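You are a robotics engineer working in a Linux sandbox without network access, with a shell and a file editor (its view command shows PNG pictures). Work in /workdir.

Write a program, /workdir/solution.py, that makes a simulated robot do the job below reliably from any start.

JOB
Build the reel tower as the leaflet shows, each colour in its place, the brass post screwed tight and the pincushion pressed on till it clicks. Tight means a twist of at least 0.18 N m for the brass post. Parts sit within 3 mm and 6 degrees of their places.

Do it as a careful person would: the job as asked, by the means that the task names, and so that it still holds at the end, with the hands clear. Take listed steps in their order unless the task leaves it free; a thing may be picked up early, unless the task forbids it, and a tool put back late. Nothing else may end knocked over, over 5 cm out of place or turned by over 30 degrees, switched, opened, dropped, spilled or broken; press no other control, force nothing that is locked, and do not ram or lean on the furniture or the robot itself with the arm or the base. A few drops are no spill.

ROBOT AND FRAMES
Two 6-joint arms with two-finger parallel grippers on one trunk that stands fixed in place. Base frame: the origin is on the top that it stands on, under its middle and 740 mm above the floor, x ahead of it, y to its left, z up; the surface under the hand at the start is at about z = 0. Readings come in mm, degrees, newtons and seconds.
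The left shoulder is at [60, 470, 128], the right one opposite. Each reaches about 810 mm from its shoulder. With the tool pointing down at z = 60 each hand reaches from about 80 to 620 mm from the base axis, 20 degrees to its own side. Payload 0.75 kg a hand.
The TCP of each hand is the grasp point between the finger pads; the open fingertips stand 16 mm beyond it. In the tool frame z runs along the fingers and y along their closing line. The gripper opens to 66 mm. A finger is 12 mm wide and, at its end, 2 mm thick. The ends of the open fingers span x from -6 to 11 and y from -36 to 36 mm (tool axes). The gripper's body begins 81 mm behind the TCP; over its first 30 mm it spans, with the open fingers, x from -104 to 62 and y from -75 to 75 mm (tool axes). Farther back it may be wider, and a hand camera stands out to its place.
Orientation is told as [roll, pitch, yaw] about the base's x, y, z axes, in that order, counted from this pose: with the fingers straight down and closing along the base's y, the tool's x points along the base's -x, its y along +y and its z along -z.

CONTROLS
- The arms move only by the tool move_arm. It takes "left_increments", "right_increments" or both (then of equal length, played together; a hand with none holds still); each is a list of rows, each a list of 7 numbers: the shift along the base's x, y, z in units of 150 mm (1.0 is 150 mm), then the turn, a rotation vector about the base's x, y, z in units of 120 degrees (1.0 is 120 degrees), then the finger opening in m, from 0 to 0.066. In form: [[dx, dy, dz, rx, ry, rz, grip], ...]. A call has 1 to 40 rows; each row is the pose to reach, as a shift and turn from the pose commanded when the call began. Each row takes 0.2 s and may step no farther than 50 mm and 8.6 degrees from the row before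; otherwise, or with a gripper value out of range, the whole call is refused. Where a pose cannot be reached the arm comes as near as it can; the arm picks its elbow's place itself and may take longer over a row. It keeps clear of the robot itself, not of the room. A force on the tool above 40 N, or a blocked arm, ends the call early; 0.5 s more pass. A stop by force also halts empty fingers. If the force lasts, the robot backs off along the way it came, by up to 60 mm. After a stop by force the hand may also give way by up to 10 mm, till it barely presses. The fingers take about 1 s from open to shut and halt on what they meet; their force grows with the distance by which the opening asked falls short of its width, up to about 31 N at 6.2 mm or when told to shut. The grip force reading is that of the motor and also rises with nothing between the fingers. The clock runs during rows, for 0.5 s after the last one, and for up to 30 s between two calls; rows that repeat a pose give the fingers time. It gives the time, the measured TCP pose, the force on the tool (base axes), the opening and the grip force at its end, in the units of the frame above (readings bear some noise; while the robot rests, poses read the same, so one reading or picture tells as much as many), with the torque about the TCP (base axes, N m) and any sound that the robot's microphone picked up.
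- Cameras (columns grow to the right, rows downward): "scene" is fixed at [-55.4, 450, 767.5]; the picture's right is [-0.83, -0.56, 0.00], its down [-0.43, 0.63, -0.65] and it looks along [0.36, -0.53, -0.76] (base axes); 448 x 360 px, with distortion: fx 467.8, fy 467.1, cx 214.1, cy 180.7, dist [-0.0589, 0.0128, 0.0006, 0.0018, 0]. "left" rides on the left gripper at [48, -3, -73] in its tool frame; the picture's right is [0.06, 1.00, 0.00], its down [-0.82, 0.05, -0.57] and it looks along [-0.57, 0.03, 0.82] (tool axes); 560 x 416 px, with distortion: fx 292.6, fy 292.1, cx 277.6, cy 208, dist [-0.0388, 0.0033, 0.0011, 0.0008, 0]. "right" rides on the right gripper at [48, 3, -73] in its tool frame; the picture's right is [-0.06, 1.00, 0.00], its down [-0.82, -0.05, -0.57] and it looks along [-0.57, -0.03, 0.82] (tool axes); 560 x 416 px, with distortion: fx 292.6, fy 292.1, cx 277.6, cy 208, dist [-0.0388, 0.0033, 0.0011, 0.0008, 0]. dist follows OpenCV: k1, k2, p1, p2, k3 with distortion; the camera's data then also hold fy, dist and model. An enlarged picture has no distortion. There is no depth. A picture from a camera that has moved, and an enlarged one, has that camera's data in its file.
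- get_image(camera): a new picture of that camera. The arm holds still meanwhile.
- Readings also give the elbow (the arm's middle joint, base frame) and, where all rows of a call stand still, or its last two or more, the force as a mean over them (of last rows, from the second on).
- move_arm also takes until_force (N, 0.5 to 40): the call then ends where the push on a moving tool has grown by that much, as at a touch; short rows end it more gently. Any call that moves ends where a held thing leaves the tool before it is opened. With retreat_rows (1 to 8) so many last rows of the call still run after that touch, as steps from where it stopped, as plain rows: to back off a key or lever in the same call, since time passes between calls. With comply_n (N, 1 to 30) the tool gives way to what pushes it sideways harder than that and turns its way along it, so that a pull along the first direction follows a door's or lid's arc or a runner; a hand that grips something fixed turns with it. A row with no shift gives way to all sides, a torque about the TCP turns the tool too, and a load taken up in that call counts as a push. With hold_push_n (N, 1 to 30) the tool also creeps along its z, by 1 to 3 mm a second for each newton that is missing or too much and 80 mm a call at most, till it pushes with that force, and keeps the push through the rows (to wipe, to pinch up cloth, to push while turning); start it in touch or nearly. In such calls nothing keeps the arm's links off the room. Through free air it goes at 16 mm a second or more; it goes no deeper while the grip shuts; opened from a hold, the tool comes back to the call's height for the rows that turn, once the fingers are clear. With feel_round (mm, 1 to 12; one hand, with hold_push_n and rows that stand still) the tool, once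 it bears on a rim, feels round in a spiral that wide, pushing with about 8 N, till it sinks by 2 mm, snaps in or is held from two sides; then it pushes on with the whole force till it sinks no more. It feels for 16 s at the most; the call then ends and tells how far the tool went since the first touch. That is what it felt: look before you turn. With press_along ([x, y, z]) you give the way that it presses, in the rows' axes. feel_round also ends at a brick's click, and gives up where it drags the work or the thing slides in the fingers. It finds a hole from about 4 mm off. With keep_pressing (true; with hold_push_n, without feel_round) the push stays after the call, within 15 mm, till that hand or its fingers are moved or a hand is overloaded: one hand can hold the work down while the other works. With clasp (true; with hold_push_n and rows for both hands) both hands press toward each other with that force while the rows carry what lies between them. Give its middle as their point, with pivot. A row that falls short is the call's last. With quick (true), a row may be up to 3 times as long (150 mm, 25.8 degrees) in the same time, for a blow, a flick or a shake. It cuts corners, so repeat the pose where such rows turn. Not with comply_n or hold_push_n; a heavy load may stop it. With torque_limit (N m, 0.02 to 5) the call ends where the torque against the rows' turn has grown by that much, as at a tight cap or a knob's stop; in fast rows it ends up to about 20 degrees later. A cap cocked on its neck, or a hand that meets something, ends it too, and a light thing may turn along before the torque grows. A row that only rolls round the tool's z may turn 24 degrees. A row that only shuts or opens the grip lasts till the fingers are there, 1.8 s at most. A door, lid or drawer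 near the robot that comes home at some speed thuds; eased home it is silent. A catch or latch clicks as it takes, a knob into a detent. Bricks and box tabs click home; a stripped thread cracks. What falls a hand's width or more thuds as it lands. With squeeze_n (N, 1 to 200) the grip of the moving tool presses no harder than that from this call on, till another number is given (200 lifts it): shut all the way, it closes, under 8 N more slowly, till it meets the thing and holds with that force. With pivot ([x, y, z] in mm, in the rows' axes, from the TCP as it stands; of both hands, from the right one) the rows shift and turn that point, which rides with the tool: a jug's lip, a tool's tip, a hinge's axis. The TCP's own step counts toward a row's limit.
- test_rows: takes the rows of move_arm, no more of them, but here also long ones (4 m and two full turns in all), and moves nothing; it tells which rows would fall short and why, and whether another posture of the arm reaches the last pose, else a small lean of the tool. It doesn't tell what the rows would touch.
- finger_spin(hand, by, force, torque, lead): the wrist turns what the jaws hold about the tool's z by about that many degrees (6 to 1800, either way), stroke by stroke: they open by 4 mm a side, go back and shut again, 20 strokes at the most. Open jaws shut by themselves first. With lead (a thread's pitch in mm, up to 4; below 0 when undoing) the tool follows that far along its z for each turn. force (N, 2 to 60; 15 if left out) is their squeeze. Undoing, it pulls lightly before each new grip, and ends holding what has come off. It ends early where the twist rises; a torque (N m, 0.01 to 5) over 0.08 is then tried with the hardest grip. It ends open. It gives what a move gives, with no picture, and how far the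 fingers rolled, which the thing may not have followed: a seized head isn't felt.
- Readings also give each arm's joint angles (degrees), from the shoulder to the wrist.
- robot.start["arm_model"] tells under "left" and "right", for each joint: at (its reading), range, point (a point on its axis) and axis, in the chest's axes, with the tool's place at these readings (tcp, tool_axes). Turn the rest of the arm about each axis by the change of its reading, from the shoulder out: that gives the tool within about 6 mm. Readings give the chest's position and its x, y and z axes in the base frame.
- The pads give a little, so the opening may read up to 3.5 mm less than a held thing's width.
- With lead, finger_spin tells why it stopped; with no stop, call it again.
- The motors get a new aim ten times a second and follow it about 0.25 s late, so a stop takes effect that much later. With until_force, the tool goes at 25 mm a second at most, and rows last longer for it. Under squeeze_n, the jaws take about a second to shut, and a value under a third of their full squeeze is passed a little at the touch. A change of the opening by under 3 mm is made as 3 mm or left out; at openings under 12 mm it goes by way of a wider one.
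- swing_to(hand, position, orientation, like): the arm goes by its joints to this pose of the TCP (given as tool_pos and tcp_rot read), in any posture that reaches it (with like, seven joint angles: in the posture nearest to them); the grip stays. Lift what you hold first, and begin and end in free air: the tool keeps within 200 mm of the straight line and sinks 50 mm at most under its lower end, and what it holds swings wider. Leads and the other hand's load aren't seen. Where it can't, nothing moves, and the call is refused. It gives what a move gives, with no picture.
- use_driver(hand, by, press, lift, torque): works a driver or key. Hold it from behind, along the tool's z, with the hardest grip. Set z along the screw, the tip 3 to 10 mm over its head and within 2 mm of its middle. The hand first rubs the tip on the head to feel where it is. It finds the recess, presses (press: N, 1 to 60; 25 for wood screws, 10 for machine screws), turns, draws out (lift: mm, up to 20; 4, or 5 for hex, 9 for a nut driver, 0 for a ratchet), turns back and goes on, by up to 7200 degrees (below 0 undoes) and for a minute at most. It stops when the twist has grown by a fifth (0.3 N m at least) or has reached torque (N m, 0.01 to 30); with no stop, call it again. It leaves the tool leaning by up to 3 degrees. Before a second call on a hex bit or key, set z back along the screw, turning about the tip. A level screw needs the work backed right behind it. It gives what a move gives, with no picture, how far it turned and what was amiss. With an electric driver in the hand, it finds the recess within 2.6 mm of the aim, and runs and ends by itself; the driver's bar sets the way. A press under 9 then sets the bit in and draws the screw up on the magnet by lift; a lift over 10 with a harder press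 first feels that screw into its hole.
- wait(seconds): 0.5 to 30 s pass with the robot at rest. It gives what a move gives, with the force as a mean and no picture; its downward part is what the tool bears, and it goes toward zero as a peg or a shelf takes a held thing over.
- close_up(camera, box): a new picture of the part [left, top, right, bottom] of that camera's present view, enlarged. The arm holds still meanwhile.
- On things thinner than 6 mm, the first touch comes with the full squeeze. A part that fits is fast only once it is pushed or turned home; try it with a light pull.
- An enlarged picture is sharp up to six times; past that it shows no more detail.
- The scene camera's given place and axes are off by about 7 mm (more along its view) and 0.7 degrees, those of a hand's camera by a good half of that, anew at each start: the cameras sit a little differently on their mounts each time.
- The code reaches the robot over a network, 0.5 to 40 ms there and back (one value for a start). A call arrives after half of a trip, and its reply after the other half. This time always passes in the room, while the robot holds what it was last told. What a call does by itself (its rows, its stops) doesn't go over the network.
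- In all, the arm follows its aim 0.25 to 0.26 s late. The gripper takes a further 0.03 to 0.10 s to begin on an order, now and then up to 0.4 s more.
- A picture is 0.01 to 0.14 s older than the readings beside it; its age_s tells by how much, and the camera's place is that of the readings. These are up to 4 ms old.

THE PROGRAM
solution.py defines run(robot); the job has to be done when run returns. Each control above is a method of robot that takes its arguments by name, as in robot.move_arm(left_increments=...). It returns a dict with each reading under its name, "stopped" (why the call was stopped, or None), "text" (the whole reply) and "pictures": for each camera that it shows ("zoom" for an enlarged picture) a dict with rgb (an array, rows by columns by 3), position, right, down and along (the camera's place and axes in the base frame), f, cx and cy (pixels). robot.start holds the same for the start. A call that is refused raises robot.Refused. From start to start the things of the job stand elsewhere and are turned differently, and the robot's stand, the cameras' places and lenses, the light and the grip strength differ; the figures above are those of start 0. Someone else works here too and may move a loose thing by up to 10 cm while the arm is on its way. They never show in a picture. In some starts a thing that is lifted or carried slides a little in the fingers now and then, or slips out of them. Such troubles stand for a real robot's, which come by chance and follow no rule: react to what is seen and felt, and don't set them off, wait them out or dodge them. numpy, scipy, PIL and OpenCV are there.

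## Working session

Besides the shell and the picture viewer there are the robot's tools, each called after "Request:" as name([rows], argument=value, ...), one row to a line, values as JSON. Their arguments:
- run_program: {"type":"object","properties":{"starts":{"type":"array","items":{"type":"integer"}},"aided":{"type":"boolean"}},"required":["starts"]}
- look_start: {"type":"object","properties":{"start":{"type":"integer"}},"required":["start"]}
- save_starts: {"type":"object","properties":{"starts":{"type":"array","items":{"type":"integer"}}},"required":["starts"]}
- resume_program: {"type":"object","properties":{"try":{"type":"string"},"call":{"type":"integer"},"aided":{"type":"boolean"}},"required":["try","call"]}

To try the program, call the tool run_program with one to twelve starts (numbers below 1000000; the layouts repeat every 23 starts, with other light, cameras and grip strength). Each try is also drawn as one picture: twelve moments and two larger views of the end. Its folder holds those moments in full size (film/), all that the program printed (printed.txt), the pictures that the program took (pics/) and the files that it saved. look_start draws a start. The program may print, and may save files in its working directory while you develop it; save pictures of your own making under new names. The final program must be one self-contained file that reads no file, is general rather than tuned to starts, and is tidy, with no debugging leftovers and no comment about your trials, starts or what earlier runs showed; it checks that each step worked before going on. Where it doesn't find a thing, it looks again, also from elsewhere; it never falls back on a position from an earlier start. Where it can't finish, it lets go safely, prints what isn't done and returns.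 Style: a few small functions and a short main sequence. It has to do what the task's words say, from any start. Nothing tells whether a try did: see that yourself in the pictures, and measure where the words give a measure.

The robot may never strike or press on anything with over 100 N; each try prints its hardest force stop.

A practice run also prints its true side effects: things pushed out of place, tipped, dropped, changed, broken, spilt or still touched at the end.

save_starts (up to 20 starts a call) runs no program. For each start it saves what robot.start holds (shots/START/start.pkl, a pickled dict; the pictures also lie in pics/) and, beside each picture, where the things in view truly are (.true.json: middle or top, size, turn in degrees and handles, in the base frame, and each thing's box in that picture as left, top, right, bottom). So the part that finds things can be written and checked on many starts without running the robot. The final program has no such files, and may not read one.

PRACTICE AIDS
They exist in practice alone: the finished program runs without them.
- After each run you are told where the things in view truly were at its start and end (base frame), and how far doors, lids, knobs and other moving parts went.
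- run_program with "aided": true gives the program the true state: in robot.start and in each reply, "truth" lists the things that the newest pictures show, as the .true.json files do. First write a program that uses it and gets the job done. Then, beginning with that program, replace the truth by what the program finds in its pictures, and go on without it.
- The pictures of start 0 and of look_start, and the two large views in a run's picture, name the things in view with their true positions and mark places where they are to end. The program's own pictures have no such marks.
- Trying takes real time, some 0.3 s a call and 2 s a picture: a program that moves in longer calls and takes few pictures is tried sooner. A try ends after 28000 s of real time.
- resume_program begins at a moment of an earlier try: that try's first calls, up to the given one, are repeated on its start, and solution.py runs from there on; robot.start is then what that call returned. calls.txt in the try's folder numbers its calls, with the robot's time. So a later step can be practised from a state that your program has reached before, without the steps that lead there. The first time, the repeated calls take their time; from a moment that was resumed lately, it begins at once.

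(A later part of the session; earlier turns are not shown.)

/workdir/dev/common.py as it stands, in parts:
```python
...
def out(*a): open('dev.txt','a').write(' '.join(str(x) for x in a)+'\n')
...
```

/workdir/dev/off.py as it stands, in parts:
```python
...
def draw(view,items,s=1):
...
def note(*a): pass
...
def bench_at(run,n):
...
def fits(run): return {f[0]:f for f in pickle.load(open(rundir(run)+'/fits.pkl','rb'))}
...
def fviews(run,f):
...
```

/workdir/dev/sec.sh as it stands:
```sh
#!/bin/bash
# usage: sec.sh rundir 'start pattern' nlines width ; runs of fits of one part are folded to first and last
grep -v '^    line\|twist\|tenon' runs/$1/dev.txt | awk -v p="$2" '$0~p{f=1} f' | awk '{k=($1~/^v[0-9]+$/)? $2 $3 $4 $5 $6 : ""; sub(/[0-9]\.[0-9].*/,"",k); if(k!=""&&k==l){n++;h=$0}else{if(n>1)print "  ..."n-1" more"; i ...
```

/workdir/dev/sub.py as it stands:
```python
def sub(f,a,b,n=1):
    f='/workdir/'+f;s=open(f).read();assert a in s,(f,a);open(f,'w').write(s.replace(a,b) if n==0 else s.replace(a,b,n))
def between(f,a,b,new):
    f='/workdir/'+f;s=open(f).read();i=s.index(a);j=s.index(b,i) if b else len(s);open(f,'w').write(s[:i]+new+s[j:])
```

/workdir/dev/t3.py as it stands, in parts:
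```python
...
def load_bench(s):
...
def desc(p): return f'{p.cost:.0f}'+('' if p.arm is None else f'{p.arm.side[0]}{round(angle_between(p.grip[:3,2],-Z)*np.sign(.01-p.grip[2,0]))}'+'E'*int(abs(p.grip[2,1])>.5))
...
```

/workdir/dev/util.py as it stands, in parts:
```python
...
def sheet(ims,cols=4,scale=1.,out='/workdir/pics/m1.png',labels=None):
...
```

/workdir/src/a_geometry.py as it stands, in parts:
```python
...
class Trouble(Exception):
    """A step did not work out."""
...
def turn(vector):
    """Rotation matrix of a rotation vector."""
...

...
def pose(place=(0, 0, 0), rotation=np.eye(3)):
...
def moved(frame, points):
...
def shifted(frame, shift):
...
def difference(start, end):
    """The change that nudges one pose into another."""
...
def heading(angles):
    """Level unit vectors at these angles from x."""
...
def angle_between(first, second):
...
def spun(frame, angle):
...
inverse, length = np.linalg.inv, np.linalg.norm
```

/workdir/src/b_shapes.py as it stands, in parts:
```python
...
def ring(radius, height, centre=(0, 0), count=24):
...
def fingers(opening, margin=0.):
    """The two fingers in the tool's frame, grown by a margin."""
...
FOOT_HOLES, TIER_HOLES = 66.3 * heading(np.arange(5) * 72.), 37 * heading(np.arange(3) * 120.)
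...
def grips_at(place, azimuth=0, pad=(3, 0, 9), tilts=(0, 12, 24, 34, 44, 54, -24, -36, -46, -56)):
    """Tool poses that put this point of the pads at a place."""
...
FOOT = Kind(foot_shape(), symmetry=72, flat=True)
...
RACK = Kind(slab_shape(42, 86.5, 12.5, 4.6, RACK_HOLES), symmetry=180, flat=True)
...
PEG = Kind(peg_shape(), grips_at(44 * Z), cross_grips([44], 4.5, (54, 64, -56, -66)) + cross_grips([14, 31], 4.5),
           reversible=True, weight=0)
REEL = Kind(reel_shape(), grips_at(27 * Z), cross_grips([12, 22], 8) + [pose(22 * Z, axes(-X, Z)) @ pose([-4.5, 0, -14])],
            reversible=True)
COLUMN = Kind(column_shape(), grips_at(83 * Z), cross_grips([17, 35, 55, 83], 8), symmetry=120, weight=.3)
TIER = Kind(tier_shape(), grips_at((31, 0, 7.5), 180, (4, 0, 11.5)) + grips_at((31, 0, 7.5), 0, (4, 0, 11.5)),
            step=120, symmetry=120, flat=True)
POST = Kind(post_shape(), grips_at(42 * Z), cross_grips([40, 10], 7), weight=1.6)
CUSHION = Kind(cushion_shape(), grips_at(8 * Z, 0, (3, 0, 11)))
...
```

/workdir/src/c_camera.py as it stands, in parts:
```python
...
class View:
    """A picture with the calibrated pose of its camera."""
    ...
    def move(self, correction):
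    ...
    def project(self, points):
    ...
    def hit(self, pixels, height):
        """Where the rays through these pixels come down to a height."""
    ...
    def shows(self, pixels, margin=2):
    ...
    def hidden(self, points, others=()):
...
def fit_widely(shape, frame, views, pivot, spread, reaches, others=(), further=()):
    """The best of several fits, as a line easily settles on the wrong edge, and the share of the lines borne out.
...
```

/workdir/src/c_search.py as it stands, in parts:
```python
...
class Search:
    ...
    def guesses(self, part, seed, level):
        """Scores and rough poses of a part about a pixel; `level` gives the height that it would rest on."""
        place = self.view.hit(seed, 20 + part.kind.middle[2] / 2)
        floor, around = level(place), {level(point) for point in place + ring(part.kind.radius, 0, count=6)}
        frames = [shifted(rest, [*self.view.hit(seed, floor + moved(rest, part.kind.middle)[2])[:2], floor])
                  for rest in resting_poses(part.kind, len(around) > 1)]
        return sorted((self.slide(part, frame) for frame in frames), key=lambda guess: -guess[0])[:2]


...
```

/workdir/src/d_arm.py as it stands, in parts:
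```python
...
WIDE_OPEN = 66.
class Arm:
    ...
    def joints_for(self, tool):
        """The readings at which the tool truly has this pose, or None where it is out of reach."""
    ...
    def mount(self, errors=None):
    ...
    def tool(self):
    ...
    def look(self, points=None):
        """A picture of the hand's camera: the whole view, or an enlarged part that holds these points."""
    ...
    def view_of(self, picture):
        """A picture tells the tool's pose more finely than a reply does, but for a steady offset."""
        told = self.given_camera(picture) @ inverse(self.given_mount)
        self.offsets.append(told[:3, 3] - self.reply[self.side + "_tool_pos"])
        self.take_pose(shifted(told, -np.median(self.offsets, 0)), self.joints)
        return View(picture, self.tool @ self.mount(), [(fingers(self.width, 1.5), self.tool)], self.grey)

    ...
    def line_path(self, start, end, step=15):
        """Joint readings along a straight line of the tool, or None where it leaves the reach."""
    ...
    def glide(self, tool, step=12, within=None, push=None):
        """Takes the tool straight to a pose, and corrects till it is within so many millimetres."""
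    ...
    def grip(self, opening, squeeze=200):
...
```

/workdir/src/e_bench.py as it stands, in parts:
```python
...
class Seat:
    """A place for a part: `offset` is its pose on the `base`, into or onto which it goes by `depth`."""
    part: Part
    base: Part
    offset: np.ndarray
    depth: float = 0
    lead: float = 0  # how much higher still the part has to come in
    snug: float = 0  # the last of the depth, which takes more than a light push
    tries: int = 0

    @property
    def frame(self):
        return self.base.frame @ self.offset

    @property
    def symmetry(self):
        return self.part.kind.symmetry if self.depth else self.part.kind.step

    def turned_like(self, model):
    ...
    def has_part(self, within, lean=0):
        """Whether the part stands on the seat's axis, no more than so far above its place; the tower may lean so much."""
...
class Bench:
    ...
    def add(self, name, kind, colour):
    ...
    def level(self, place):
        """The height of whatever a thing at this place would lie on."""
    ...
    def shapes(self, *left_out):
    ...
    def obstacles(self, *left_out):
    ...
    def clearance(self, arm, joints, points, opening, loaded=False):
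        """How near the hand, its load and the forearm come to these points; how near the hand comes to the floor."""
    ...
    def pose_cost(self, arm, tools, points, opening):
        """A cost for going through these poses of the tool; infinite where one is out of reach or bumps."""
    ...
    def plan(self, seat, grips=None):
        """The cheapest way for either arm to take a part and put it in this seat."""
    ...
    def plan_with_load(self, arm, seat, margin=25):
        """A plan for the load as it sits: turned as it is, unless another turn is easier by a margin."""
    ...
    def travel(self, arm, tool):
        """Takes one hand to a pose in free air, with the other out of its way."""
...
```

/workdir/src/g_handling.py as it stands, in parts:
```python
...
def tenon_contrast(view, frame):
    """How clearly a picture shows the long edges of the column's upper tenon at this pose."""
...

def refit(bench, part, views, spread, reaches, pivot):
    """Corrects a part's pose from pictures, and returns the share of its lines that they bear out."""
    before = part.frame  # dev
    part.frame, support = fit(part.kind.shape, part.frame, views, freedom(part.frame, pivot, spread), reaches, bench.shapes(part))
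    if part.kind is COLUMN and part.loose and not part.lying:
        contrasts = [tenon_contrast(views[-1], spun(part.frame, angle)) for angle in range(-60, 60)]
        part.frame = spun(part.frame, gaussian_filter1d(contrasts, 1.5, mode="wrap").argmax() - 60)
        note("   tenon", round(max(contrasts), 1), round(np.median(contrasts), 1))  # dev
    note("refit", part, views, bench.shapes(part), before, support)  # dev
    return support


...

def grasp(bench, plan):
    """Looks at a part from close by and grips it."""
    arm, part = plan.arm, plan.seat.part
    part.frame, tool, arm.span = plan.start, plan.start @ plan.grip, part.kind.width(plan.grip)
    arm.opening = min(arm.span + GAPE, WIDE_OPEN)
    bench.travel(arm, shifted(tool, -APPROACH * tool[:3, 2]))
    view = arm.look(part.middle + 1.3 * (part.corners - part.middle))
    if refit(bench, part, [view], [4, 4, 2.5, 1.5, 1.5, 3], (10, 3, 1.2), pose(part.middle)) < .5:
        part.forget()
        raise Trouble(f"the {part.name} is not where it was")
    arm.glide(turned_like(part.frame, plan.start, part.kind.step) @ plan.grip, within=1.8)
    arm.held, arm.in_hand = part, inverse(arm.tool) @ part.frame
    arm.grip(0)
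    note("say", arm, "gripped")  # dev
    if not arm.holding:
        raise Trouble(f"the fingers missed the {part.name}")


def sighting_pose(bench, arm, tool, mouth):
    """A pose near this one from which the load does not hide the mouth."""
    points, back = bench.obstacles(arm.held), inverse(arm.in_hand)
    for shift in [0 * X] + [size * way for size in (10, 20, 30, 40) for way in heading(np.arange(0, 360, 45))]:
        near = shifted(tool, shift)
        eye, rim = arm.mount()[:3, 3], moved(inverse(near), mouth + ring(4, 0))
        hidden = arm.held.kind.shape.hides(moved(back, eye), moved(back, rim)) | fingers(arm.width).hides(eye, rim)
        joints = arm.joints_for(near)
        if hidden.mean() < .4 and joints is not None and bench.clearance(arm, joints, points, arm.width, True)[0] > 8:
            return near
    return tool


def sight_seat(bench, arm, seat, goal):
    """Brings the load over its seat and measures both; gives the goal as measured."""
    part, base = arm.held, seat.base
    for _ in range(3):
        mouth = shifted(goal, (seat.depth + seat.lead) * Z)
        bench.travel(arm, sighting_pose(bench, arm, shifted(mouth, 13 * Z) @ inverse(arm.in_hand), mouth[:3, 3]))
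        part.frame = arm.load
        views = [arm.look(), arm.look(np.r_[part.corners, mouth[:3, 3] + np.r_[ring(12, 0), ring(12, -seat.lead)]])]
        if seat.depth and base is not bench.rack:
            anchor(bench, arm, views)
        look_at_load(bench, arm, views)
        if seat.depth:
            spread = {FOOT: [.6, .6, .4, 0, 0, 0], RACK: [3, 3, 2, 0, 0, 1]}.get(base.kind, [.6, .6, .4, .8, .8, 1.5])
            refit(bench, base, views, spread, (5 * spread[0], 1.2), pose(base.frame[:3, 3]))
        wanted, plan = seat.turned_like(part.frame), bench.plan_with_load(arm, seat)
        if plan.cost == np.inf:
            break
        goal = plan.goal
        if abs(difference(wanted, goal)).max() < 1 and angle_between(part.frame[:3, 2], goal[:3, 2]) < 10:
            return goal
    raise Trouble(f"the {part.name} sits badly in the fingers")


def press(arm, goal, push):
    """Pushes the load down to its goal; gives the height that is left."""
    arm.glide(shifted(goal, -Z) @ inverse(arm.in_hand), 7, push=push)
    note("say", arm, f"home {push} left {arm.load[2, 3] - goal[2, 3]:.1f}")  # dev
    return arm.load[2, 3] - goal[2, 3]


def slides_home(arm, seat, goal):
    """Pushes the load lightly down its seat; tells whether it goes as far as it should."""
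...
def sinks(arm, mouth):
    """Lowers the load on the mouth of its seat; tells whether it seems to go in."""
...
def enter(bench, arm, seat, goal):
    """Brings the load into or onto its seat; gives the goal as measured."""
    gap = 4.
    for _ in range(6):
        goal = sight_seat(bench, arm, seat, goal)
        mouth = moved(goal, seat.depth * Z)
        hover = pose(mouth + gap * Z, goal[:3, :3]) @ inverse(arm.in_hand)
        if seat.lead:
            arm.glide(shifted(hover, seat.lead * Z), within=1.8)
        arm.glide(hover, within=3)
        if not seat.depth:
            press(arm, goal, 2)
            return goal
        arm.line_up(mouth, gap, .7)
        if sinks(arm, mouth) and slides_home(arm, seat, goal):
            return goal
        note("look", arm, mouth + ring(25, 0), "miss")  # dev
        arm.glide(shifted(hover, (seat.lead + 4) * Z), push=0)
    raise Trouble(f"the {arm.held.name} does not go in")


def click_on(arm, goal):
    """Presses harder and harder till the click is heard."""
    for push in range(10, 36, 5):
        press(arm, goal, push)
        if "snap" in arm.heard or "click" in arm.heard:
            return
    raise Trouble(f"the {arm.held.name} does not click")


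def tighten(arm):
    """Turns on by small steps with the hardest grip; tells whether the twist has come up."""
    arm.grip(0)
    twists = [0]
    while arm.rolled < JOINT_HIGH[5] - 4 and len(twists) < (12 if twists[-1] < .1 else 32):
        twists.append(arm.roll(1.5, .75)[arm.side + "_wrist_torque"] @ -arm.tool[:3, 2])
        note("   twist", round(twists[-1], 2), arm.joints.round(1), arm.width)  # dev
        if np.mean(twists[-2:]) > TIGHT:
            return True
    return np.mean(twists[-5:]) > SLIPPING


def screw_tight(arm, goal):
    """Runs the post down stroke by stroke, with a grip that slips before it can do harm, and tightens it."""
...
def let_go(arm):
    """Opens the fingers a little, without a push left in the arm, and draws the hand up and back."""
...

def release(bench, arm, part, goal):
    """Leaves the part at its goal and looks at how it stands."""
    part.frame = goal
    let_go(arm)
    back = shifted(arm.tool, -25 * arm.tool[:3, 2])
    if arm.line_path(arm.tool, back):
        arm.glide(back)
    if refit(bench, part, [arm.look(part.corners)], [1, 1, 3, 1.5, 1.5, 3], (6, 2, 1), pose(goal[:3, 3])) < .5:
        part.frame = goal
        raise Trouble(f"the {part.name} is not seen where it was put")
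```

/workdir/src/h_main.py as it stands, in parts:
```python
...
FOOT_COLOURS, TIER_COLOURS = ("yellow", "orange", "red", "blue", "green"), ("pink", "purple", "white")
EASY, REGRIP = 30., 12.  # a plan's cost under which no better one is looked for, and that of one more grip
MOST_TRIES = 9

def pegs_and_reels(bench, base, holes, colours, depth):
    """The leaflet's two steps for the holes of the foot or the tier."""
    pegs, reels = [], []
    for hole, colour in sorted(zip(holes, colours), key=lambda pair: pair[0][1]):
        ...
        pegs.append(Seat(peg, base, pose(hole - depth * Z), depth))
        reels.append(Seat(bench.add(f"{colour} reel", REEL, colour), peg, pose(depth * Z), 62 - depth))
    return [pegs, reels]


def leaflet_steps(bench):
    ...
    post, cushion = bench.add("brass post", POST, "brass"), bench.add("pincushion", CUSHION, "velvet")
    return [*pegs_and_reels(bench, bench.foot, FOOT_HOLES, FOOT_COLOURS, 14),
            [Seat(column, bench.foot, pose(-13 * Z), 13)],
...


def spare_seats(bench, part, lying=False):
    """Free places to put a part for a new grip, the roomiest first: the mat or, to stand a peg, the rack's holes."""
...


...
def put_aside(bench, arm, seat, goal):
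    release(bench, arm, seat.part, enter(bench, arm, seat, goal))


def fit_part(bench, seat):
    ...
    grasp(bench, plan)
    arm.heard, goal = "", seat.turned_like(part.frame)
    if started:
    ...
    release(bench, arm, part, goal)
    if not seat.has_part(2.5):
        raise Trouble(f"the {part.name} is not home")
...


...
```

View /workdir/pics/m1.png

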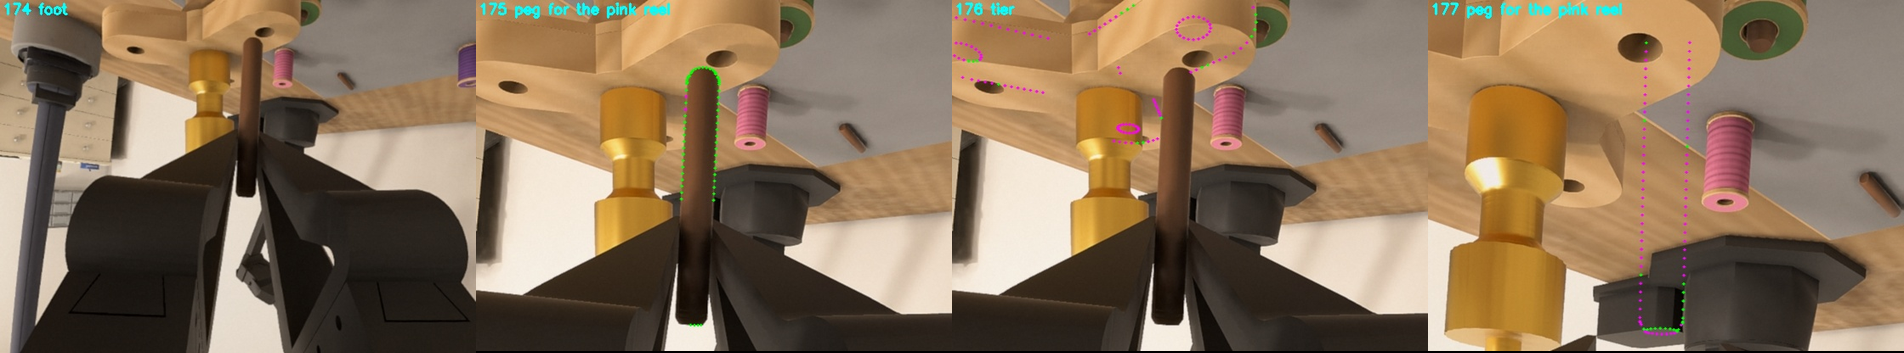

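```bash
cd /workdir; cat > /tmp/a.py <<'E'
import sys;sys.path.insert(0,'dev')
from t3 import *
done=set()
for s in (2,5,6,7,9,12):
    B,steps=load_bench(s);key=round(B.foot.frame[1,3]/50)
    if key in done: continue
    done.add(key);print(s,B.foot.frame[:3,3].round(),[ (p.frame[:2,3]-B.foot.frame[:2,3]).round().tolist() for p in B.parts if p.kind is PEG])
    pegs=[p for p in B.parts if p.kind is PEG];H=[p.frame for p in pegs]
    for seats in steps:
        for seat in seats:
            if seat.part.kind is PEG:
                keep=[p.frame for p in pegs];line=''
                for h in H:
                    for p in pegs:
                        if p.loose: p.frame=None
                    seat.part.frame=h;line+=desc(B.plan(seat)).rjust(9)
                print(seat.part.name[12:-5].ljust(7),line,flush=True)
            seat.part.frame=seat.frame;seat.part.loose=False
E
OMP_NUM_THREADS=1 python3 /tmp/a.py; cut -c1-400 /tmp/t8.txt | sed -E "s/'//g; s/ reel//g; s/np.float64//g; s/[()]//g"
```

```text
2 [ 304. -119.   35.] [[10.0, 177.0], [-45.0, 177.0], [10.0, 225.0], [-45.0, 225.0], [10.0, 273.0], [-45.0, 273.0], [10.0, 321.0], [-45.0, 321.0]]
green        2r12      1r0     3r24     2r12     7r34     3r24     8l44     7r34
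blue         2r12      1r0     3r24     2r12     6l34     3r24     6l34     6l34
yellow       2r12      1r0     3r24     2r12     6l34     3r24     6l34     6l34
red          2r12      1r0     2l12     2r12     2l12     2l12     2l12     2l12
orange       2r12      1r0     2l12     2l12     2l12     2l12     2l12     2l12
white        2r12     2r12     3r24     2r12     5r34     3r24     8r44     5r34
pink         4r12     4r12     6r24     4r12     8r34     6r24    11r44     8r34
purple       3r12     3r12     3l24     3l24     4l24     4l24     4l24     4l24
7 [300. -73.  35.] [[12.0, 175.0], [-43.0, 176.0], [12.0, 223.0], [-43.0, 224.0], [13.0, 271.0], [-42.0, 272.0], [13.0, 319.0], [-42.0, 320.0]]
green        4r24     2r12     7l34     3r24     7l34     7l34     7l34     7l34
blue         3l24     2r12     3l24     3l24     3l24     4l24     3l24     4l24
yellow       3l24     2r12     3l24     3l24     3l24     4l24     3l24     4l24
red           0l0      0l0      0l0      0l0      0l0      0l0      0l0      0l0
orange        0l0      0l0      0l0      0l0      0l0      0l0      0l0      0l0
white        3r24     2r12     5r34     3r24     8r44     5r34    21r54    15r54
pink         6r24     5r12     7r34     6r24    10r44     8r34    21l54    15r54
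purple       3l12     3l12     3l12     3l12     3l12     3l12     3l12     3l12
9 [307. -19.  35.] [[10.0, 176.0], [-45.0, 176.0], [10.0, 224.0], [-45.0, 224.0], [10.0, 272.0], [-45.0, 272.0], [10.0, 320.0], [-45.0, 320.0]]
green        3l24     3r24     3l24     4l24     4l24     3l24     4l24     4l24
blue         2l12     2l12     2l12     2l12     2l12     2l12     2l12     2l12
yellow       2l12     2l12     2l12     2l12     2l12     2l12     2l12     2l12
red           0l0      0l0      0l0      0l0      0l0      0l0      0l0      0l0
orange        0l0      0l0      0l0      0l0      0l0      0l0      0l0      0l0
white        5r34     3r24     7r44     7r44    22l54    16r54    22l54    22l54
pink        15r34    15r34    15r44    15r44    16l44    16l44    16l44    16l44
purple       2l12     2l12     2l12     2l12     2l12     2l12     2l12     2l12
12 [ 301. -126.   35.] [[14.0, 176.0], [-41.0, 176.0], [14.0, 224.0], [-41.0, 224.0], [15.0, 272.0], [-40.0, 272.0], [15.0, 320.0], [-40.0, 320.0]]
green        2r12      0r0     3r24     2r12     4r24     3r24     8r44     6r34
blue         2r12      0r0     3r24     2r12     4r24     4r24     6l34     6r34
yellow       2r12      0r0     3r24     2r12     4r24     3r24     6l34     6r34
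red          2l12      0r0     2l12     2l12     2l12     2l12     2l12     2l12
orange       2l12      0r0     2l12     2l12     2l12     2l12     2l12     2l12
white        2r12     2r12     3r24     2r12     4r24     3r24     8r44     5r34
pink         4r12     4r12     6r24     4r12     7r24     6r24    10r44     7r34
purple       3r12     3r12     4l24     3r12     4l24     4l24     4l24     4l24
```

```bash
cd /workdir; python3 - <<'E'
import sys;sys.path.insert(0,'dev')
from sub import *
G='src/g_handling.py'
between(G,'def refit(','def grasp(','''def refit(bench, part, views, pivot, spread, reaches, further=()):
    """Corrects a part's pose from pictures, and returns the share of its lines that they bear out."""
    before = part.frame  # dev
    part.frame, support = fit_widely(part.kind.shape, part.frame, views, pivot, spread, reaches, bench.shapes(part), further)
    if part.kind is COLUMN and part.loose and not part.lying:
        contrasts = [tenon_contrast(views[-1], spun(part.frame, angle)) for angle in range(-60, 60)]
        part.frame = spun(part.frame, gaussian_filter1d(contrasts, 1.5, mode="wrap").argmax() - 60)
        note("   tenon", round(max(contrasts), 1), round(np.median(contrasts), 1))  # dev
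    note("refit", part, views, bench.shapes(part), before, support)  # dev
    return support


def anchor(bench, arm, views, landmark):
    """Takes the arm's error at this posture and the tower's play from how a landmark appears; tells whether it does."""
    known, play = landmark.frame, {FOOT: [.3, .3, .3], RACK: [.3, .3, 1]}.get(landmark.kind, [.8, .8, 2])
    seen = refit(bench, landmark, views, pose(landmark.middle), [4, 4, 3, *play], (10, 3, 1.2)) > .45
    correction, landmark.frame = known @ inverse(landmark.frame), known
    if seen:
        arm.drift = correction @ arm.drift
        for view in views:
            view.move(correction)
    return seen


def load_corners(arm):
    """Points around the load, with room for it to have slid."""
    middle = arm.held.kind.middle
    return moved(arm.load, middle + 1.25 * (arm.held.kind.shape.corners - middle))


def look_at_load(bench, arm, views):
    """Measures how the load sits in the fingers, where it may have slid or swung."""
    part, pads = arm.held, arm.tool @ pose(9 * Z)
    part.frame = arm.load
    further = [pads @ pose(rotation=turn(swing * Y)) @ inverse(pads) @ arm.load @ pose(slide * Z)
               for swing in (0, -10, 10, -20, 20, -35, 35, -50, 50) for slide in (0, -7, 7, 14) if swing or slide]
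    if refit(bench, part, views, pads, [2, .8, 2, 2.5, 4, 2], (8, 3, 1.2), further) < .4 or not arm.holding:
        raise Trouble(f"the {part.name} is no longer seen in the fingers")
    arm.in_hand = inverse(arm.tool) @ part.frame


''')
sub(G,'refit(bench, part, [view], [4, 4, 2.5, 1.5, 1.5, 3], (10, 3, 1.2), pose(part.middle))','refit(bench, part, [view], pose(part.middle), [4, 4, 2.5, 1.5, 1.5, 3], (8, 3, 1.2))')
sub(G,'''    arm.held, arm.in_hand = part, inverse(arm.tool) @ part.frame
    arm.grip(0)
''','''    arm.held, arm.in_hand = part, inverse(arm.tool) @ part.frame
    arm.grip(0)
    arm.in_hand = inverse(arm.tool) @ part.frame
    arm.in_hand[1, 3] -= moved(arm.in_hand, plan.grip[2, 3] * Z)[1] * (part.kind is not TIER)
''')
sub('src/d_arm.py','[(fingers(self.width, 1.5), self.tool)]','[(fingers(self.width + 1.3, 1.3), self.tool)]')
E
cat > dev/b3.py <<'E'
"""benchmark: in-hand fits of run 022"""
import sys,time,re;sys.path.insert(0,'dev')
from off import *
import collections
R=collections.defaultdict(list);ims=[];lab=[]
for d in sorted(glob.glob('runs/022_*'))[int(sys.argv[1])::2]:
    run=d.split('/')[1];F=fits(run);L=open(d+'/dev.txt').read().split('\n');first=False
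    for i,l in enumerate(L):
        if l.startswith('=='): n=int(l.split('#')[1].split()[0]);name=l[3:].split(' try')[0];first=True
        m=re.match(r'   v(\d+) foot \d',l)
        if m and first:
            first=False;k=int(m[1])+1;g=F[k]
            two=[F[j] for j in sorted(F) if j>=k and len(F[j][2])==2][0]
            V=fviews(run,two)
            for v,x in zip(V,two[2]): v.occluders=[(fingers(x[3]+1.3,1.3),x[2])]
            B,_=bench_at(run,n);part=[p for p in B.parts if p.name==g[1]][0];tool=g[2][-1][2];pads=tool@pose(9*Z);load=g[3]
            further=[pads @ pose(rotation=turn(swing * Y)) @ inverse(pads) @ load @ pose(slide * Z) for swing in (0, -10, 10, -20, 20, -35, 35, -50, 50) for slide in (0, -7, 7, 14) if swing or slide]
            t=time.time();T,s=fit_widely(part.kind.shape,load,V,pads,[2,.8,2,2.5,4,2],(8,3,1.2),B.shapes(part),further)
            dd=difference(inverse(tool)@g[4],inverse(tool)@T);d0=difference(inverse(tool)@load,inverse(tool)@T)
            R[g[1].split()[0] if part.kind is not REEL else 'reel'].append((g[5],s,time.time()-t,*d0))
            if length(dd[:3])>2.5 or s<.7: print(run[9:],k,g[1][:14],f'{g[5]:.2f}>{s:.2f}',d0.round(0));ims.append(draw(V[1],[(part.kind.shape,T)]));lab.append(f'{run} {k} {s:.2f}')
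for k,v in R.items(): v=np.array(v);print(k,len(v),v[:,:3].mean(0),np.percentile(v[:,1],[0,25]),'mean',v[:,3:].mean(0).round(1),'sd',v[:,3:].std(0).round(1))
sheet(ims[:12],4,.85,labels=lab,out=f'pics/m{1+int(sys.argv[1])}.png')
E
OMP_NUM_THREADS=1 python3 dev/b3.py 0 > /tmp/o1 & OMP_NUM_THREADS=1 python3 dev/b3.py 1; wait; cat /tmp/o1;  cut -c1-400 /tmp/t8.txt | sed -E "s/'//g; s/ reel//g; s/np.float64//g; s/[()]//g"
```

```text
10 100 yellow reel 0.64>0.65 [-0. -1. -1.  0. -0. -0.]
10 193 pincushion 0.61>0.50 [ 2. -1. -1.  2.  1. -0.]
12 42 peg for the ye 0.73>0.92 [ 4. -0.  8.  0.  2. -0.]
12 140 peg for the wh 0.85>0.89 [ 3. -0. -6.  1.  5. -0.]
20 75 peg for the or 0.52>0.89 [-6.  1.  5. -0. -3.  0.]
4 475 peg for the pu 0.78>0.96 [ 1. -1. -4.  0.  2. -0.]
8 33 peg for the bl 0.63>0.92 [ 0.  0. -5.  0.  2. -0.]
8 92 yellow reel 0.61>0.67 [ 0. -1. -1.  0. -0. -0.]
8 144 column 0.73>0.69 [-0.  0.  1. -0.  0. -0.]
8 207 peg for the pu 0.67>0.78 [ 3.  1.  8. -1. -1.  0.]
peg 56 [0.92 0.91 0.14] [0.75 0.89] mean [ 1.6 -0.  -0.2  0.1  1.5  0. ] sd [2.1 0.7 2.6 0.3 1.7 0.2]
reel 39 [0.89 0.8  0.87] [0.65 0.76] mean [ 0.   0.1 -0.9  0.  -0.   0. ] sd [0.7 0.7 0.6 0.2 0.4 0.2]
column 6 [0.76 0.74 1.95] [0.69 0.72] mean [ 0.6 -0.  -0.4  0.1  0.1 -0.1] sd [1.2 0.4 1.2 0.5 0.2 0.6]
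tier 6 [0.94 0.87 0.36] [0.76 0.85] mean [ 0.2 -0.2 -0.  -0.1  0.4 -0.2] sd [0.8 0.4 0.9 0.2 0.9 0.3]
brass 6 [0.9  0.87 0.45] [0.85 0.85] mean [-0.7 -0.1 -1.8  0.2 -0.4 -0. ] sd [0.5 0.6 0.7 0.8 0.2 0.1]
pincushion 4 [0.79 0.7  1.25] [0.5  0.66] mean [ 0.6  0.1 -0.2  0.4 -0.4  0. ] sd [1.  0.6 0.7 0.7 1.  0.1]
11 26 peg for the gr 0.80>0.89 [-1. -1. -3.  0.  1. -0.]
15 77 yellow reel 0.84>0.70 [ 0. -1. -1.  0.  0. -0.]
15 215 pincushion 0.51>0.69 [-12.  -1.  -5.   0. -48.  -0.]
3 117 yellow reel 0.66>0.66 [-0. -0. -1.  0. -0. -0.]
3 142 column 0.67>0.68 [-0. -0. -0.  1. -0. -1.]
3 173 peg for the wh 0.75>0.79 [-2.  0. -5. -0. -0.  0.]
3 280 peg for the pu 0.47>0.76 [-4.  1. -2. -0. -2. -1.]
peg 50 [0.95 0.92 0.13] [0.76 0.9 ] mean [ 0.6 -0.1 -1.  -0.1  0.7  0. ] sd [2.2 0.7 1.7 0.5 1.7 0.2]
reel 42 [0.91 0.83 0.75] [0.66 0.8 ] mean [ 0.  -0.1 -0.6 -0.   0.1 -0. ] sd [0.7 0.7 1.  0.3 0.5 0.2]
column 6 [0.75 0.75 3.54] [0.68 0.72] mean [ 0.8 -0.5 -0.9  0.4  0.1 -0.6] sd [1.8 0.8 1.  0.5 0.4 0.5]
tier 6 [0.92 0.92 0.06] [0.9 0.9] mean [ 0.3 -0.   0.1  0.1  0.2 -0.1] sd [0.5 0.4 0.3 0.3 0.2 0.5]
brass 5 [0.9  0.89 0.28] [0.86 0.87] mean [-0.4 -0.3 -1.7 -0.5 -0.1 -0. ] sd [0.5 0.4 0.8 1.1 0.2 0.1]
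pincushion 6 [0.83 0.79 0.69] [0.69 0.79] mean [-2.1 -0.4 -0.9 -0.1 -9.9 -0.1] sd [ 4.6  0.6  2.1  0.2 17.1  0.2]
2 15 25 {block: 0.83, peg rack: 0.63, tier: 0.7, purple: 0.66, pincushion: 0.66, orange: 0.65, red: 0.63, white: 0.63, blue: 0.62, brass post: 0.56, yellow: 0.54, green: 0.52, pink: np.float
5 17 19 {block: 0.81, peg rack: 0.59, pincushion: 0.82, tier: 0.81, purple: 0.65, yellow: 0.64, white: 0.6, red: 0.56, green: 0.54, column: 0.54, blue: 0.51, pink: 0.51, brass post: 0.
6 14 17 {block: 0.79, peg rack: 0.6, tier: 0.86, column: 0.59, purple: 0.56, white: 0.56, red: 0.54, green: 0.52, pincushion: 0.52, brass post: 0.52, yellow: 0.52, blue: 0.42, pink: 0.
7 14 23 {block: 0.82, peg rack: 0.62, tier: 0.65, yellow: 0.54, white: 0.52, pincushion: 0.52, brass post: 0.46, blue: 0.45, purple: 0.44, orange: 0.42, pink: 0.37, green: 0.35, red: np.floa
9 14 17 {block: 0.88, peg rack: 0.65, tier: 0.8, green: 0.67, white: 0.66, brass post: 0.58, pincushion: 0.57, purple: 0.56, blue: 0.51, column: 0.51, red: 0.49, pink: 0.43, yellow: 0.
12 17 22 {block: 0.85, peg rack: 0.64, tier: 0.81, pincushion: 0.74, red: 0.69, orange: 0.68, green: 0.64, white: 0.61, purple: 0.6, brass post: 0.59, yellow: 0.43, pink: 0.39, blue: np.floa
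13 16 22 {block: 0.83, peg rack: 0.63, tier: 0.79, brass post: 0.7, red: 0.62, purple: 0.62, yellow: 0.6, green: 0.57, pincushion: 0.53, orange: 0.49, white: 0.4, pink: 0.4, blue: 
15 13 15 {block: 0.83, peg rack: 0.64, tier: 0.74, orange: 0.62, pink: 0.62, red: 0.59, brass post: 0.58, green: 0.57, purple: 0.57, column: 0.54, white: 0.54, blue: 0.53, yellow: 
16 14 20 {block: 0.82, peg rack: 0.62, tier: 0.79, red: 0.66, yellow: 0.64, white: 0.63, brass post: 0.59, purple: 0.58, column: 0.58, pincushion: 0.57, green: 0.56, pink: 0.48, blue: 
18 13 18 {block: 0.87, peg rack: 0.54, purple: 0.6, white: 0.49, pink: 0.47, pincushion: 0.43, brass post: 0.42, yellow: 0.39, tier: 0.39, red: 0.37, orange: 0.36, green: 0.35, column: 
20 14 18 {block: 0.76, peg rack: 0.61, tier: 0.8, brass post: 0.63, pink: 0.59, red: 0.56, purple: 0.54, white: 0.53, green: 0.51, column: 0.5, yellow: 0.49, pincushion: 0.48, blue: 0.
22 13 25 {block: 0.78, peg rack: 0.65, tier: 0.75, pincushion: 0.57, blue: 0.49, red: 0.49, purple: 0.49, brass post: 0.48, white: 0.46, column: 0.43, yellow: 0.38, green: 0.37, orange: np.float6
```

View /workdir/pics/m1.png

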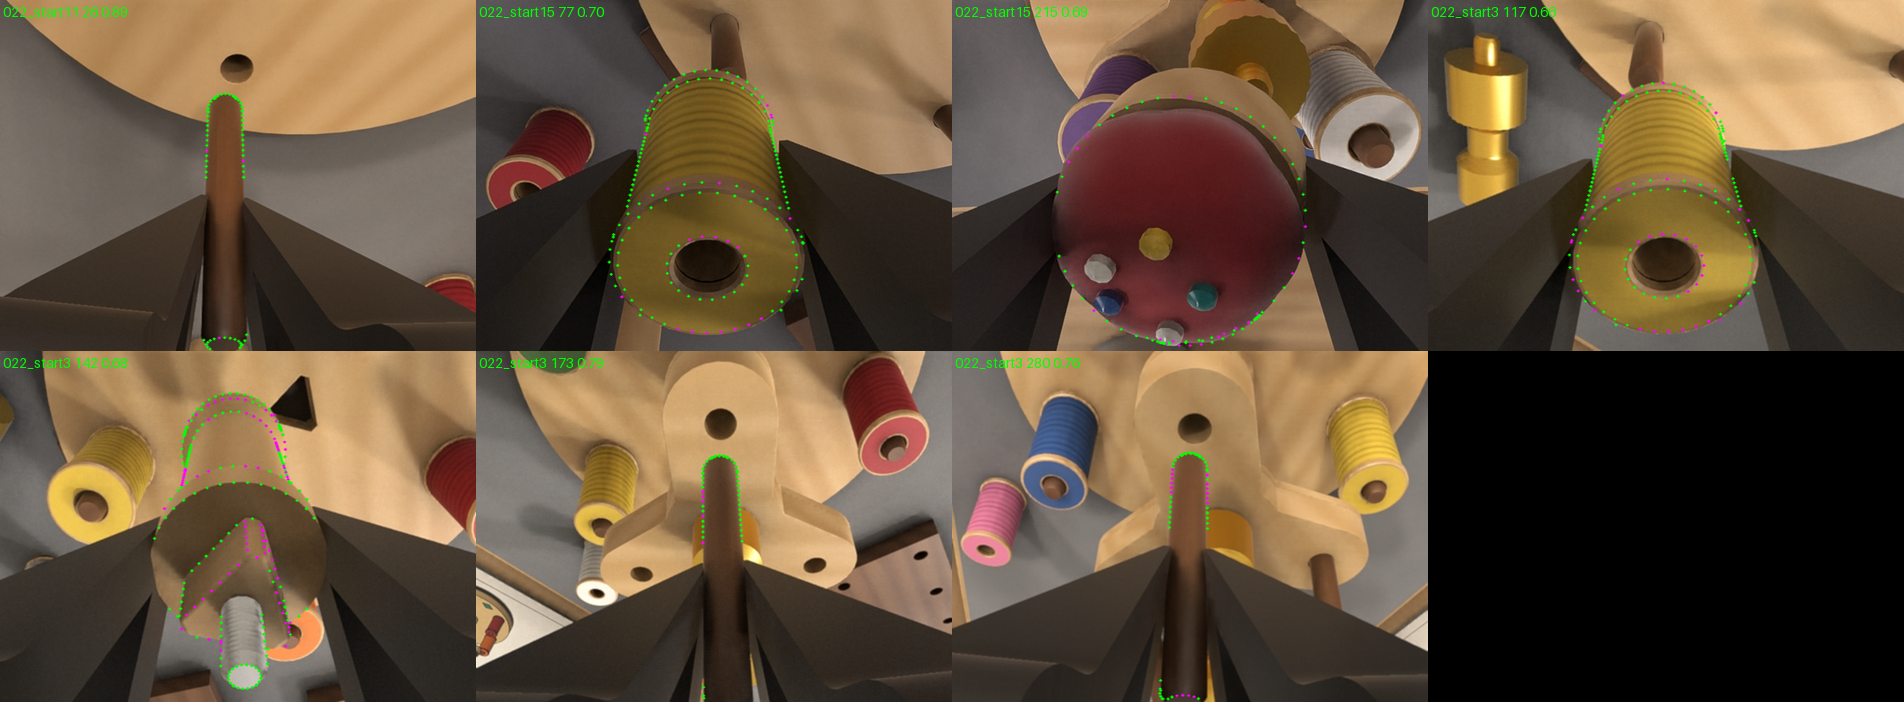

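```bash
cd /workdir; cat > dev/b4.py <<'E'
"""benchmark: depth of the peg in the fingers against the touch height"""
import sys,time,re;sys.path.insert(0,'dev')
from off import *
import off
rows=[]
for d in sorted(glob.glob(f'runs/{sys.argv[1]}_*')):
    run=d.split('/')[1];F=fits(run);L=open(d+'/dev.txt').read().split('\n');first=None
    for i,l in enumerate(L):
        if l.startswith('=='): n=int(l.split('#')[1].split()[0]);name=l[3:].split(' try')[0];first=None;ks=[];grip=False
        if 'gripped' in l: grip=True
        m=re.match(r'   v(\d+) peg ',l)
        if m and grip and name.startswith('peg'): ks.append(int(m[1]))
        m=re.match(r'   push 0 sunk (\S+)',l)
        if m and grip and name.startswith('peg') and ks:
            grip=False;s=float(m[1]);nx=L[i+1]
            if not(nx.startswith('   push 7') and s<3.5): continue
            # pose used
            used=max((F[k] for k in ks),key=lambda f:f[5]-.08*(f[0]!=ks[0]));g=F[ks[0]]
            two=[F[j] for j in sorted(F) if j>=ks[0] and len(F[j][2])==2][0]
            V=fviews(run,two)
            for v,x in zip(V,two[2]): v.occluders=[(fingers(x[3]+1.3,1.3),x[2])]
            B,_=bench_at(run,n);part=[p for p in B.parts if p.name==g[1]][0];tool=g[2][-1][2]
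            gr=[F[j] for j in sorted(F) if j<ks[0] and F[j][1]==g[1]][-1]
            rows.append((run[9:],ks[0],V,B.shapes(part),tool,g[3],used[4][2,3]+s,s,gr[5]))
def test(spread,far,views=slice(None)):
    e=[]
    for run,k,V,o,tool,load,z,s,gs in rows:
        pads=tool@pose(9*Z)
        further=[pads @ pose(rotation=turn(swing * Y)) @ inverse(pads) @ load @ pose(slide * Z) for swing in (0, -10, 10, -20, 20) for slide in (0, -7, 7, 14) if swing or slide]*far
        T,su=fit_widely(PEG.shape,load,V[views],pads,spread,(8,3,1.2),o,further);e.append(T[2,3]-z)
    return np.array(e)
print([f'{r[0]}/{r[1]}' for r in rows]);G=np.array([r[8] for r in rows])>.75;print(G*1)
def show(t,e): print(t,e.round().astype(int).tolist(),'good grasps: mean %.1f sd %.1f'%(e[G].mean(),e[G].std()))
show('old',-np.array([r[7] for r in rows]));show('prior',np.array([r[5][2,3]-r[6] for r in rows]))
for sp in ([2,.8,2,2.5,4,2],[2,.8,2,1,1.5,2],[1.3,.8,1.3,1,1.5,2],[1.5,.8,1.5,1,1,2]):
    show(str(sp),test(sp,0))
show('far',test([2,.8,2,2.5,4,2],1))
E
OMP_NUM_THREADS=1 python3 dev/b4.py 022 | sed 's/, / /g'
```

```text
['10/49' '11/26' '11/55' '11/80' '11/157' '11/175' '11/219' '11/228' '11/262' '12/72' '12/140' '12/163' '12/174' '13/40' '13/58' '13/145' '14/31' '15/27' '15/38' '15/134' '15/164' '15/175' '20/44' '20/193' '3/48' '3/59' '4/142' '4/153' '4/263' '4/319' '4/349' '4/379' '4/412' '4/445' '4/475' '4/507' '5/131' '8/42' '8/71']
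[1 0 1 1 1 1 1 1 1 1 1 1 0 1 0 0 1 1 1 1 1 1 1 0 1 1 1 0 1 1 1 1 1 1 1 1 1 1 1]
old [-2 -3 -1 -2 1 0 -3 0 -2 -3 -3 -1 -1 -2 -2 -3 -2 -2 -1 0 0 -1 -2 -3 -3 -2 0 0 1 -2 -1 -1 0 -1 -1 -1 -3 -2 -3] good grasps: mean -1.4 sd 1.2
prior [-1 -4 -1 -3 -1 2 -3 2 -2 -2 -5 1 0 -3 -5 -5 -1 -2 -2 0 1 -2 -2 -4 -3 -5 0 -4 2 -1 -2 1 1 -1 -6 -2 -4 2 -2] good grasps: mean -1.4 sd 2.0
[2 0.8 2 2.5 4 2] [-2 -1 -1 -2 1 0 -3 1 -2 -3 -1 -1 -1 -2 -1 -3 -2 -2 -1 0 0 -1 -2 -1 -1 -2 0 -4 1 -2 -1 -1 0 -1 -2 -1 -2 -2 -3] good grasps: mean -1.3 sd 1.0
[2 0.8 2 1 1.5 2] [-1 -1 -1 -2 1 0 -3 0 -2 -3 -3 -1 -1 -1 -1 -4 -2 -2 -1 0 0 -1 -2 -1 -1 -5 0 -3 1 -2 -1 -1 0 -1 -2 -1 -2 -2 -3] good grasps: mean -1.4 sd 1.2
[1.3 0.8 1.3 1 1.5 2] [-1 -1 -1 -2 1 0 -4 0 -2 -3 -3 -1 -1 -2 -2 -3 -2 -2 -1 0 0 -1 -2 -1 -2 -5 0 -3 1 -2 -1 -1 0 -1 -2 -1 -2 -2 -3] good grasps: mean -1.4 sd 1.3
[1.5 0.8 1.5 1 1 2] [-1 -1 -1 -2 1 0 -4 0 -2 -3 -5 -1 -1 -4 -2 -4 -1 -2 -1 0 0 -1 -2 -1 -1 -5 0 0 1 -2 -1 -1 0 -1 -2 -1 -2 -2 -3] good grasps: mean -1.5 sd 1.4
far [-2 -1 -1 -2 1 0 -3 1 -2 -3 -1 -1 -1 -2 -1 -3 -2 -2 -1 0 0 -1 -2 -1 -1 -2 0 -4 1 -2 -1 -1 0 -1 -2 -1 -2 -2 -3] good grasps: mean -1.3 sd 1.0
```

```bash
cd /workdir; python3 - <<'E'
import sys;sys.path.insert(0,'dev')
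from sub import *
G='src/g_handling.py'
sub(G,'''    arm.held, arm.in_hand = part, inverse(arm.tool) @ part.frame
    arm.grip(0)
    arm.in_hand = inverse(arm.tool) @ part.frame
    arm.in_hand[1, 3] -= moved(arm.in_hand, plan.grip[2, 3] * Z)[1] * (part.kind is not TIER)
''','''    arm.grip(0)
    arm.held, arm.in_hand = part, inverse(arm.tool) @ part.frame
''')
between(G,'def sighting_pose(','def press(','''def sighting_pose(bench, arm, tool, mouth):
    """A pose near this one from which the camera sees the mouth past the load."""
    points = bench.obstacles(arm.held)
    view = View(arm.lens, arm.mount(), [(arm.held.kind.shape, arm.in_hand), (fingers(arm.width), np.eye(4))])
    for shift in [0 * X] + [size * way for size in (10, 20, 30, 40) for way in heading(np.arange(0, 360, 45))]:
        near = shifted(tool, shift)
        rim, joints = moved(inverse(near), mouth + ring(4, 0)), arm.joints_for(near)
        seen = view.shows(view.project(rim), 30).all() and view.hidden(rim).mean() < .4
        if seen and joints is not None and bench.clearance(arm, joints, points, arm.width, True)[0] > 8:
            return near
    return tool


def sight_seat(bench, arm, seat, goal):
    """Brings the load over its seat and measures both; gives the goal as measured."""
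    part, base, height = arm.held, seat.base, 13
    for _ in range(4):
        mouth = shifted(goal, (seat.depth + seat.lead) * Z)
        bench.travel(arm, sighting_pose(bench, arm, shifted(mouth, height * Z) @ inverse(arm.in_hand), mouth[:3, 3]))
        part.frame = arm.load
        views = [arm.look(), arm.look(np.r_[load_corners(arm), mouth[:3, 3] + np.r_[ring(12, 0), ring(12, -seat.lead)]])]
        if seat.depth and not anchor(bench, arm, views, seat.landmark or base):
            arm.drift, height = np.eye(4), height + 10
            continue
        look_at_load(bench, arm, views)
        if seat.landmark:
            refit(bench, base, views, base.frame, [.6, .6, .4, .8, .8, 1.5], (3, 1.2))
        wanted, plan = seat.turned_like(part.frame), bench.plan_with_load(arm, seat)
        if plan.cost == np.inf:
            break
        goal = plan.goal
        if abs(difference(wanted, goal)).max() < 1 and angle_between(part.frame[:3, 2], goal[:3, 2]) < 10:
            return goal
    raise Trouble(f"the {part.name} cannot be lined up with its seat")


''')
sub(G,'''        if sinks(arm, mouth) and slides_home(arm, seat, goal):
            return goal
''','''        if sinks(arm, mouth) and slides_home(arm, seat, goal):
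            look_at_load(bench, arm, [arm.look(load_corners(arm))])
            if seat.started:
                return goal
            note("not in", inverse(goal) @ arm.load)  # dev
        hover = pose(mouth + gap * Z, goal[:3, :3]) @ inverse(arm.in_hand)
''')
between(G,'def click_on(','def tighten(','')
between(G,'def release(',None,'''def look_back(bench, arm, part):
    """Draws the empty hand back and measures how a part stands."""
    back, expected = shifted(arm.tool, -25 * arm.tool[:3, 2]), part.frame
    if arm.line_path(arm.tool, back):
        arm.glide(back)
    if refit(bench, part, [arm.look(part.corners)], part.frame, [1, 1, 3, 1.5, 1.5, 3], (6, 2, 1)) < .5:
        part.frame = expected
        raise Trouble(f"the {part.name} is not seen where it was put")


def click_on(bench, arm, part):
    """Presses on a part's top with the fingertips, harder and harder, till the click is heard."""
    points, top = bench.obstacles(part), moved(part.frame, 2 * part.kind.middle)
    tools = [tool for azimuth in range(0, 360, 30) for tool in grips_at(top, azimuth, (4.5, 0, 16), (0, 12, 24))]
    tool = min(tools, key=lambda tool: bench.pose_cost(arm, [tool, shifted(tool, 25 * Z)], points, 8) + angle_between(tool[:3, 2], -Z) / 4)
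    bench.travel(arm, shifted(tool, 20 * Z))
    arm.grip(8)
    arm.glide(shifted(tool, 5 * Z), within=1.8)
    for push in range(10, 41, 5):
        if "snap" not in arm.heard:
            arm.glide(shifted(tool, -3 * Z), 7, push=push)
            note("say", arm, f"press {push} {(arm.tool - tool)[:3, 3].round(1)}")  # dev
    arm.glide(shifted(tool, 10 * Z), push=0)
    arm.grip(WIDE_OPEN)
    if "snap" not in arm.heard:
        raise Trouble(f"the {part.name} does not click")
    look_back(bench, arm, part)
''')
E_='src/e_bench.py'
sub(E_,'''    tries: int = 0
''','''    landmark: Part = None  # what to take bearings from where the base is too small for that
    tries: int = 0
''')
H='src/h_main.py'
sub(H,'pose(depth * Z), 62 - depth))','pose(depth * Z), 62 - depth, landmark=base))')
between(H,'    return [*pegs_and_reels(bench, bench.foot','def spare_seats','''    upper = pegs_and_reels(bench, tier, TIER_HOLES + 14 * Z, TIER_COLOURS, 11)  # listed first, they get the nearest pegs
    return [*pegs_and_reels(bench, bench.foot, FOOT_HOLES, FOOT_COLOURS, 14),
            [Seat(column, bench.foot, pose(-13 * Z), 13)],
            [Seat(tier, column, pose(88 * Z), 13.5, lead=13.5, landmark=bench.foot)],
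            [Seat(post, column, pose(102 * Z), 13, snug=5, landmark=tier)],
            *upper,
            [Seat(cushion, post, pose(52 * Z), 8, snug=2.5)]]


''')
sub(H,'''    release(bench, arm, seat.part, enter(bench, arm, seat, goal))
''','''    seat.part.frame = enter(bench, arm, seat, goal)
    let_go(arm)
''')
between(H,'    arm.heard, goal = ','    if not seat.has_part(2.5)','''    goal = seat.turned_like(part.frame)
    if started:
        slides_home(arm, seat, goal)
    else:
        arm.glide(shifted(arm.tool, 28 * Z), push=0)
        if plan.seat is not seat:
            return put_aside(bench, arm, plan.seat, plan.goal)
        arm.heard = ""
        goal = enter(bench, arm, seat, plan.goal)
    if part.kind is POST:
        screw_tight(arm, goal)
    part.frame = goal
    let_go(arm)
    look_back(bench, arm, part)
    if part.kind is CUSHION and seat.started:
        click_on(bench, arm, part)
''')
sub(H,'MOST_TRIES = 9','MOST_TRIES = 7')
sub('src/c_search.py','''        place = self.view.hit(seed, 20 + part.kind.middle[2] / 2)
''','''        ray = [self.view.hit(seed, height) for height in range(150, -1, -5)]
        place = next(point for point in ray if point[2] < level(point) + 10 + part.kind.middle[2] / 2)
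''')
E
grep -ho "'heard': '[^']*'" runs/02[12]*/dev.txt | sort | uniq -c; python3 - <<'E'
import pickle,glob,collections
C=collections.Counter()
for f in glob.glob('/workdir/runs/02[12]*/log.pkl'):
    for l in pickle.load(open(f,'rb')):
        if l['res'].get('heard'): C[str(l['res']['heard'])]+=1
print(C)
E
dev/sec.sh 022_start1 '== brass' 8 200
```

```text
      7 'heard': 'snap'
Counter({'snap': 7, 'thud': 1})
== brass post try 0 # 375 t 487.8 cpu 65
 v113,v114 inspect brass post 0.48 [1.5 -0.6 -2.2 0.6 0.6 0.7]
 plan brass post inf
TROUBLE no hand can get at the brass post
== brass post try 1 # 378 t 489.9 cpu 86
 v115,v116 inspect brass post 0.53 [0.1 -0.2 0.4 0. 0. 0 ]
 plan brass post inf
TROUBLE no hand can get at the brass post
```

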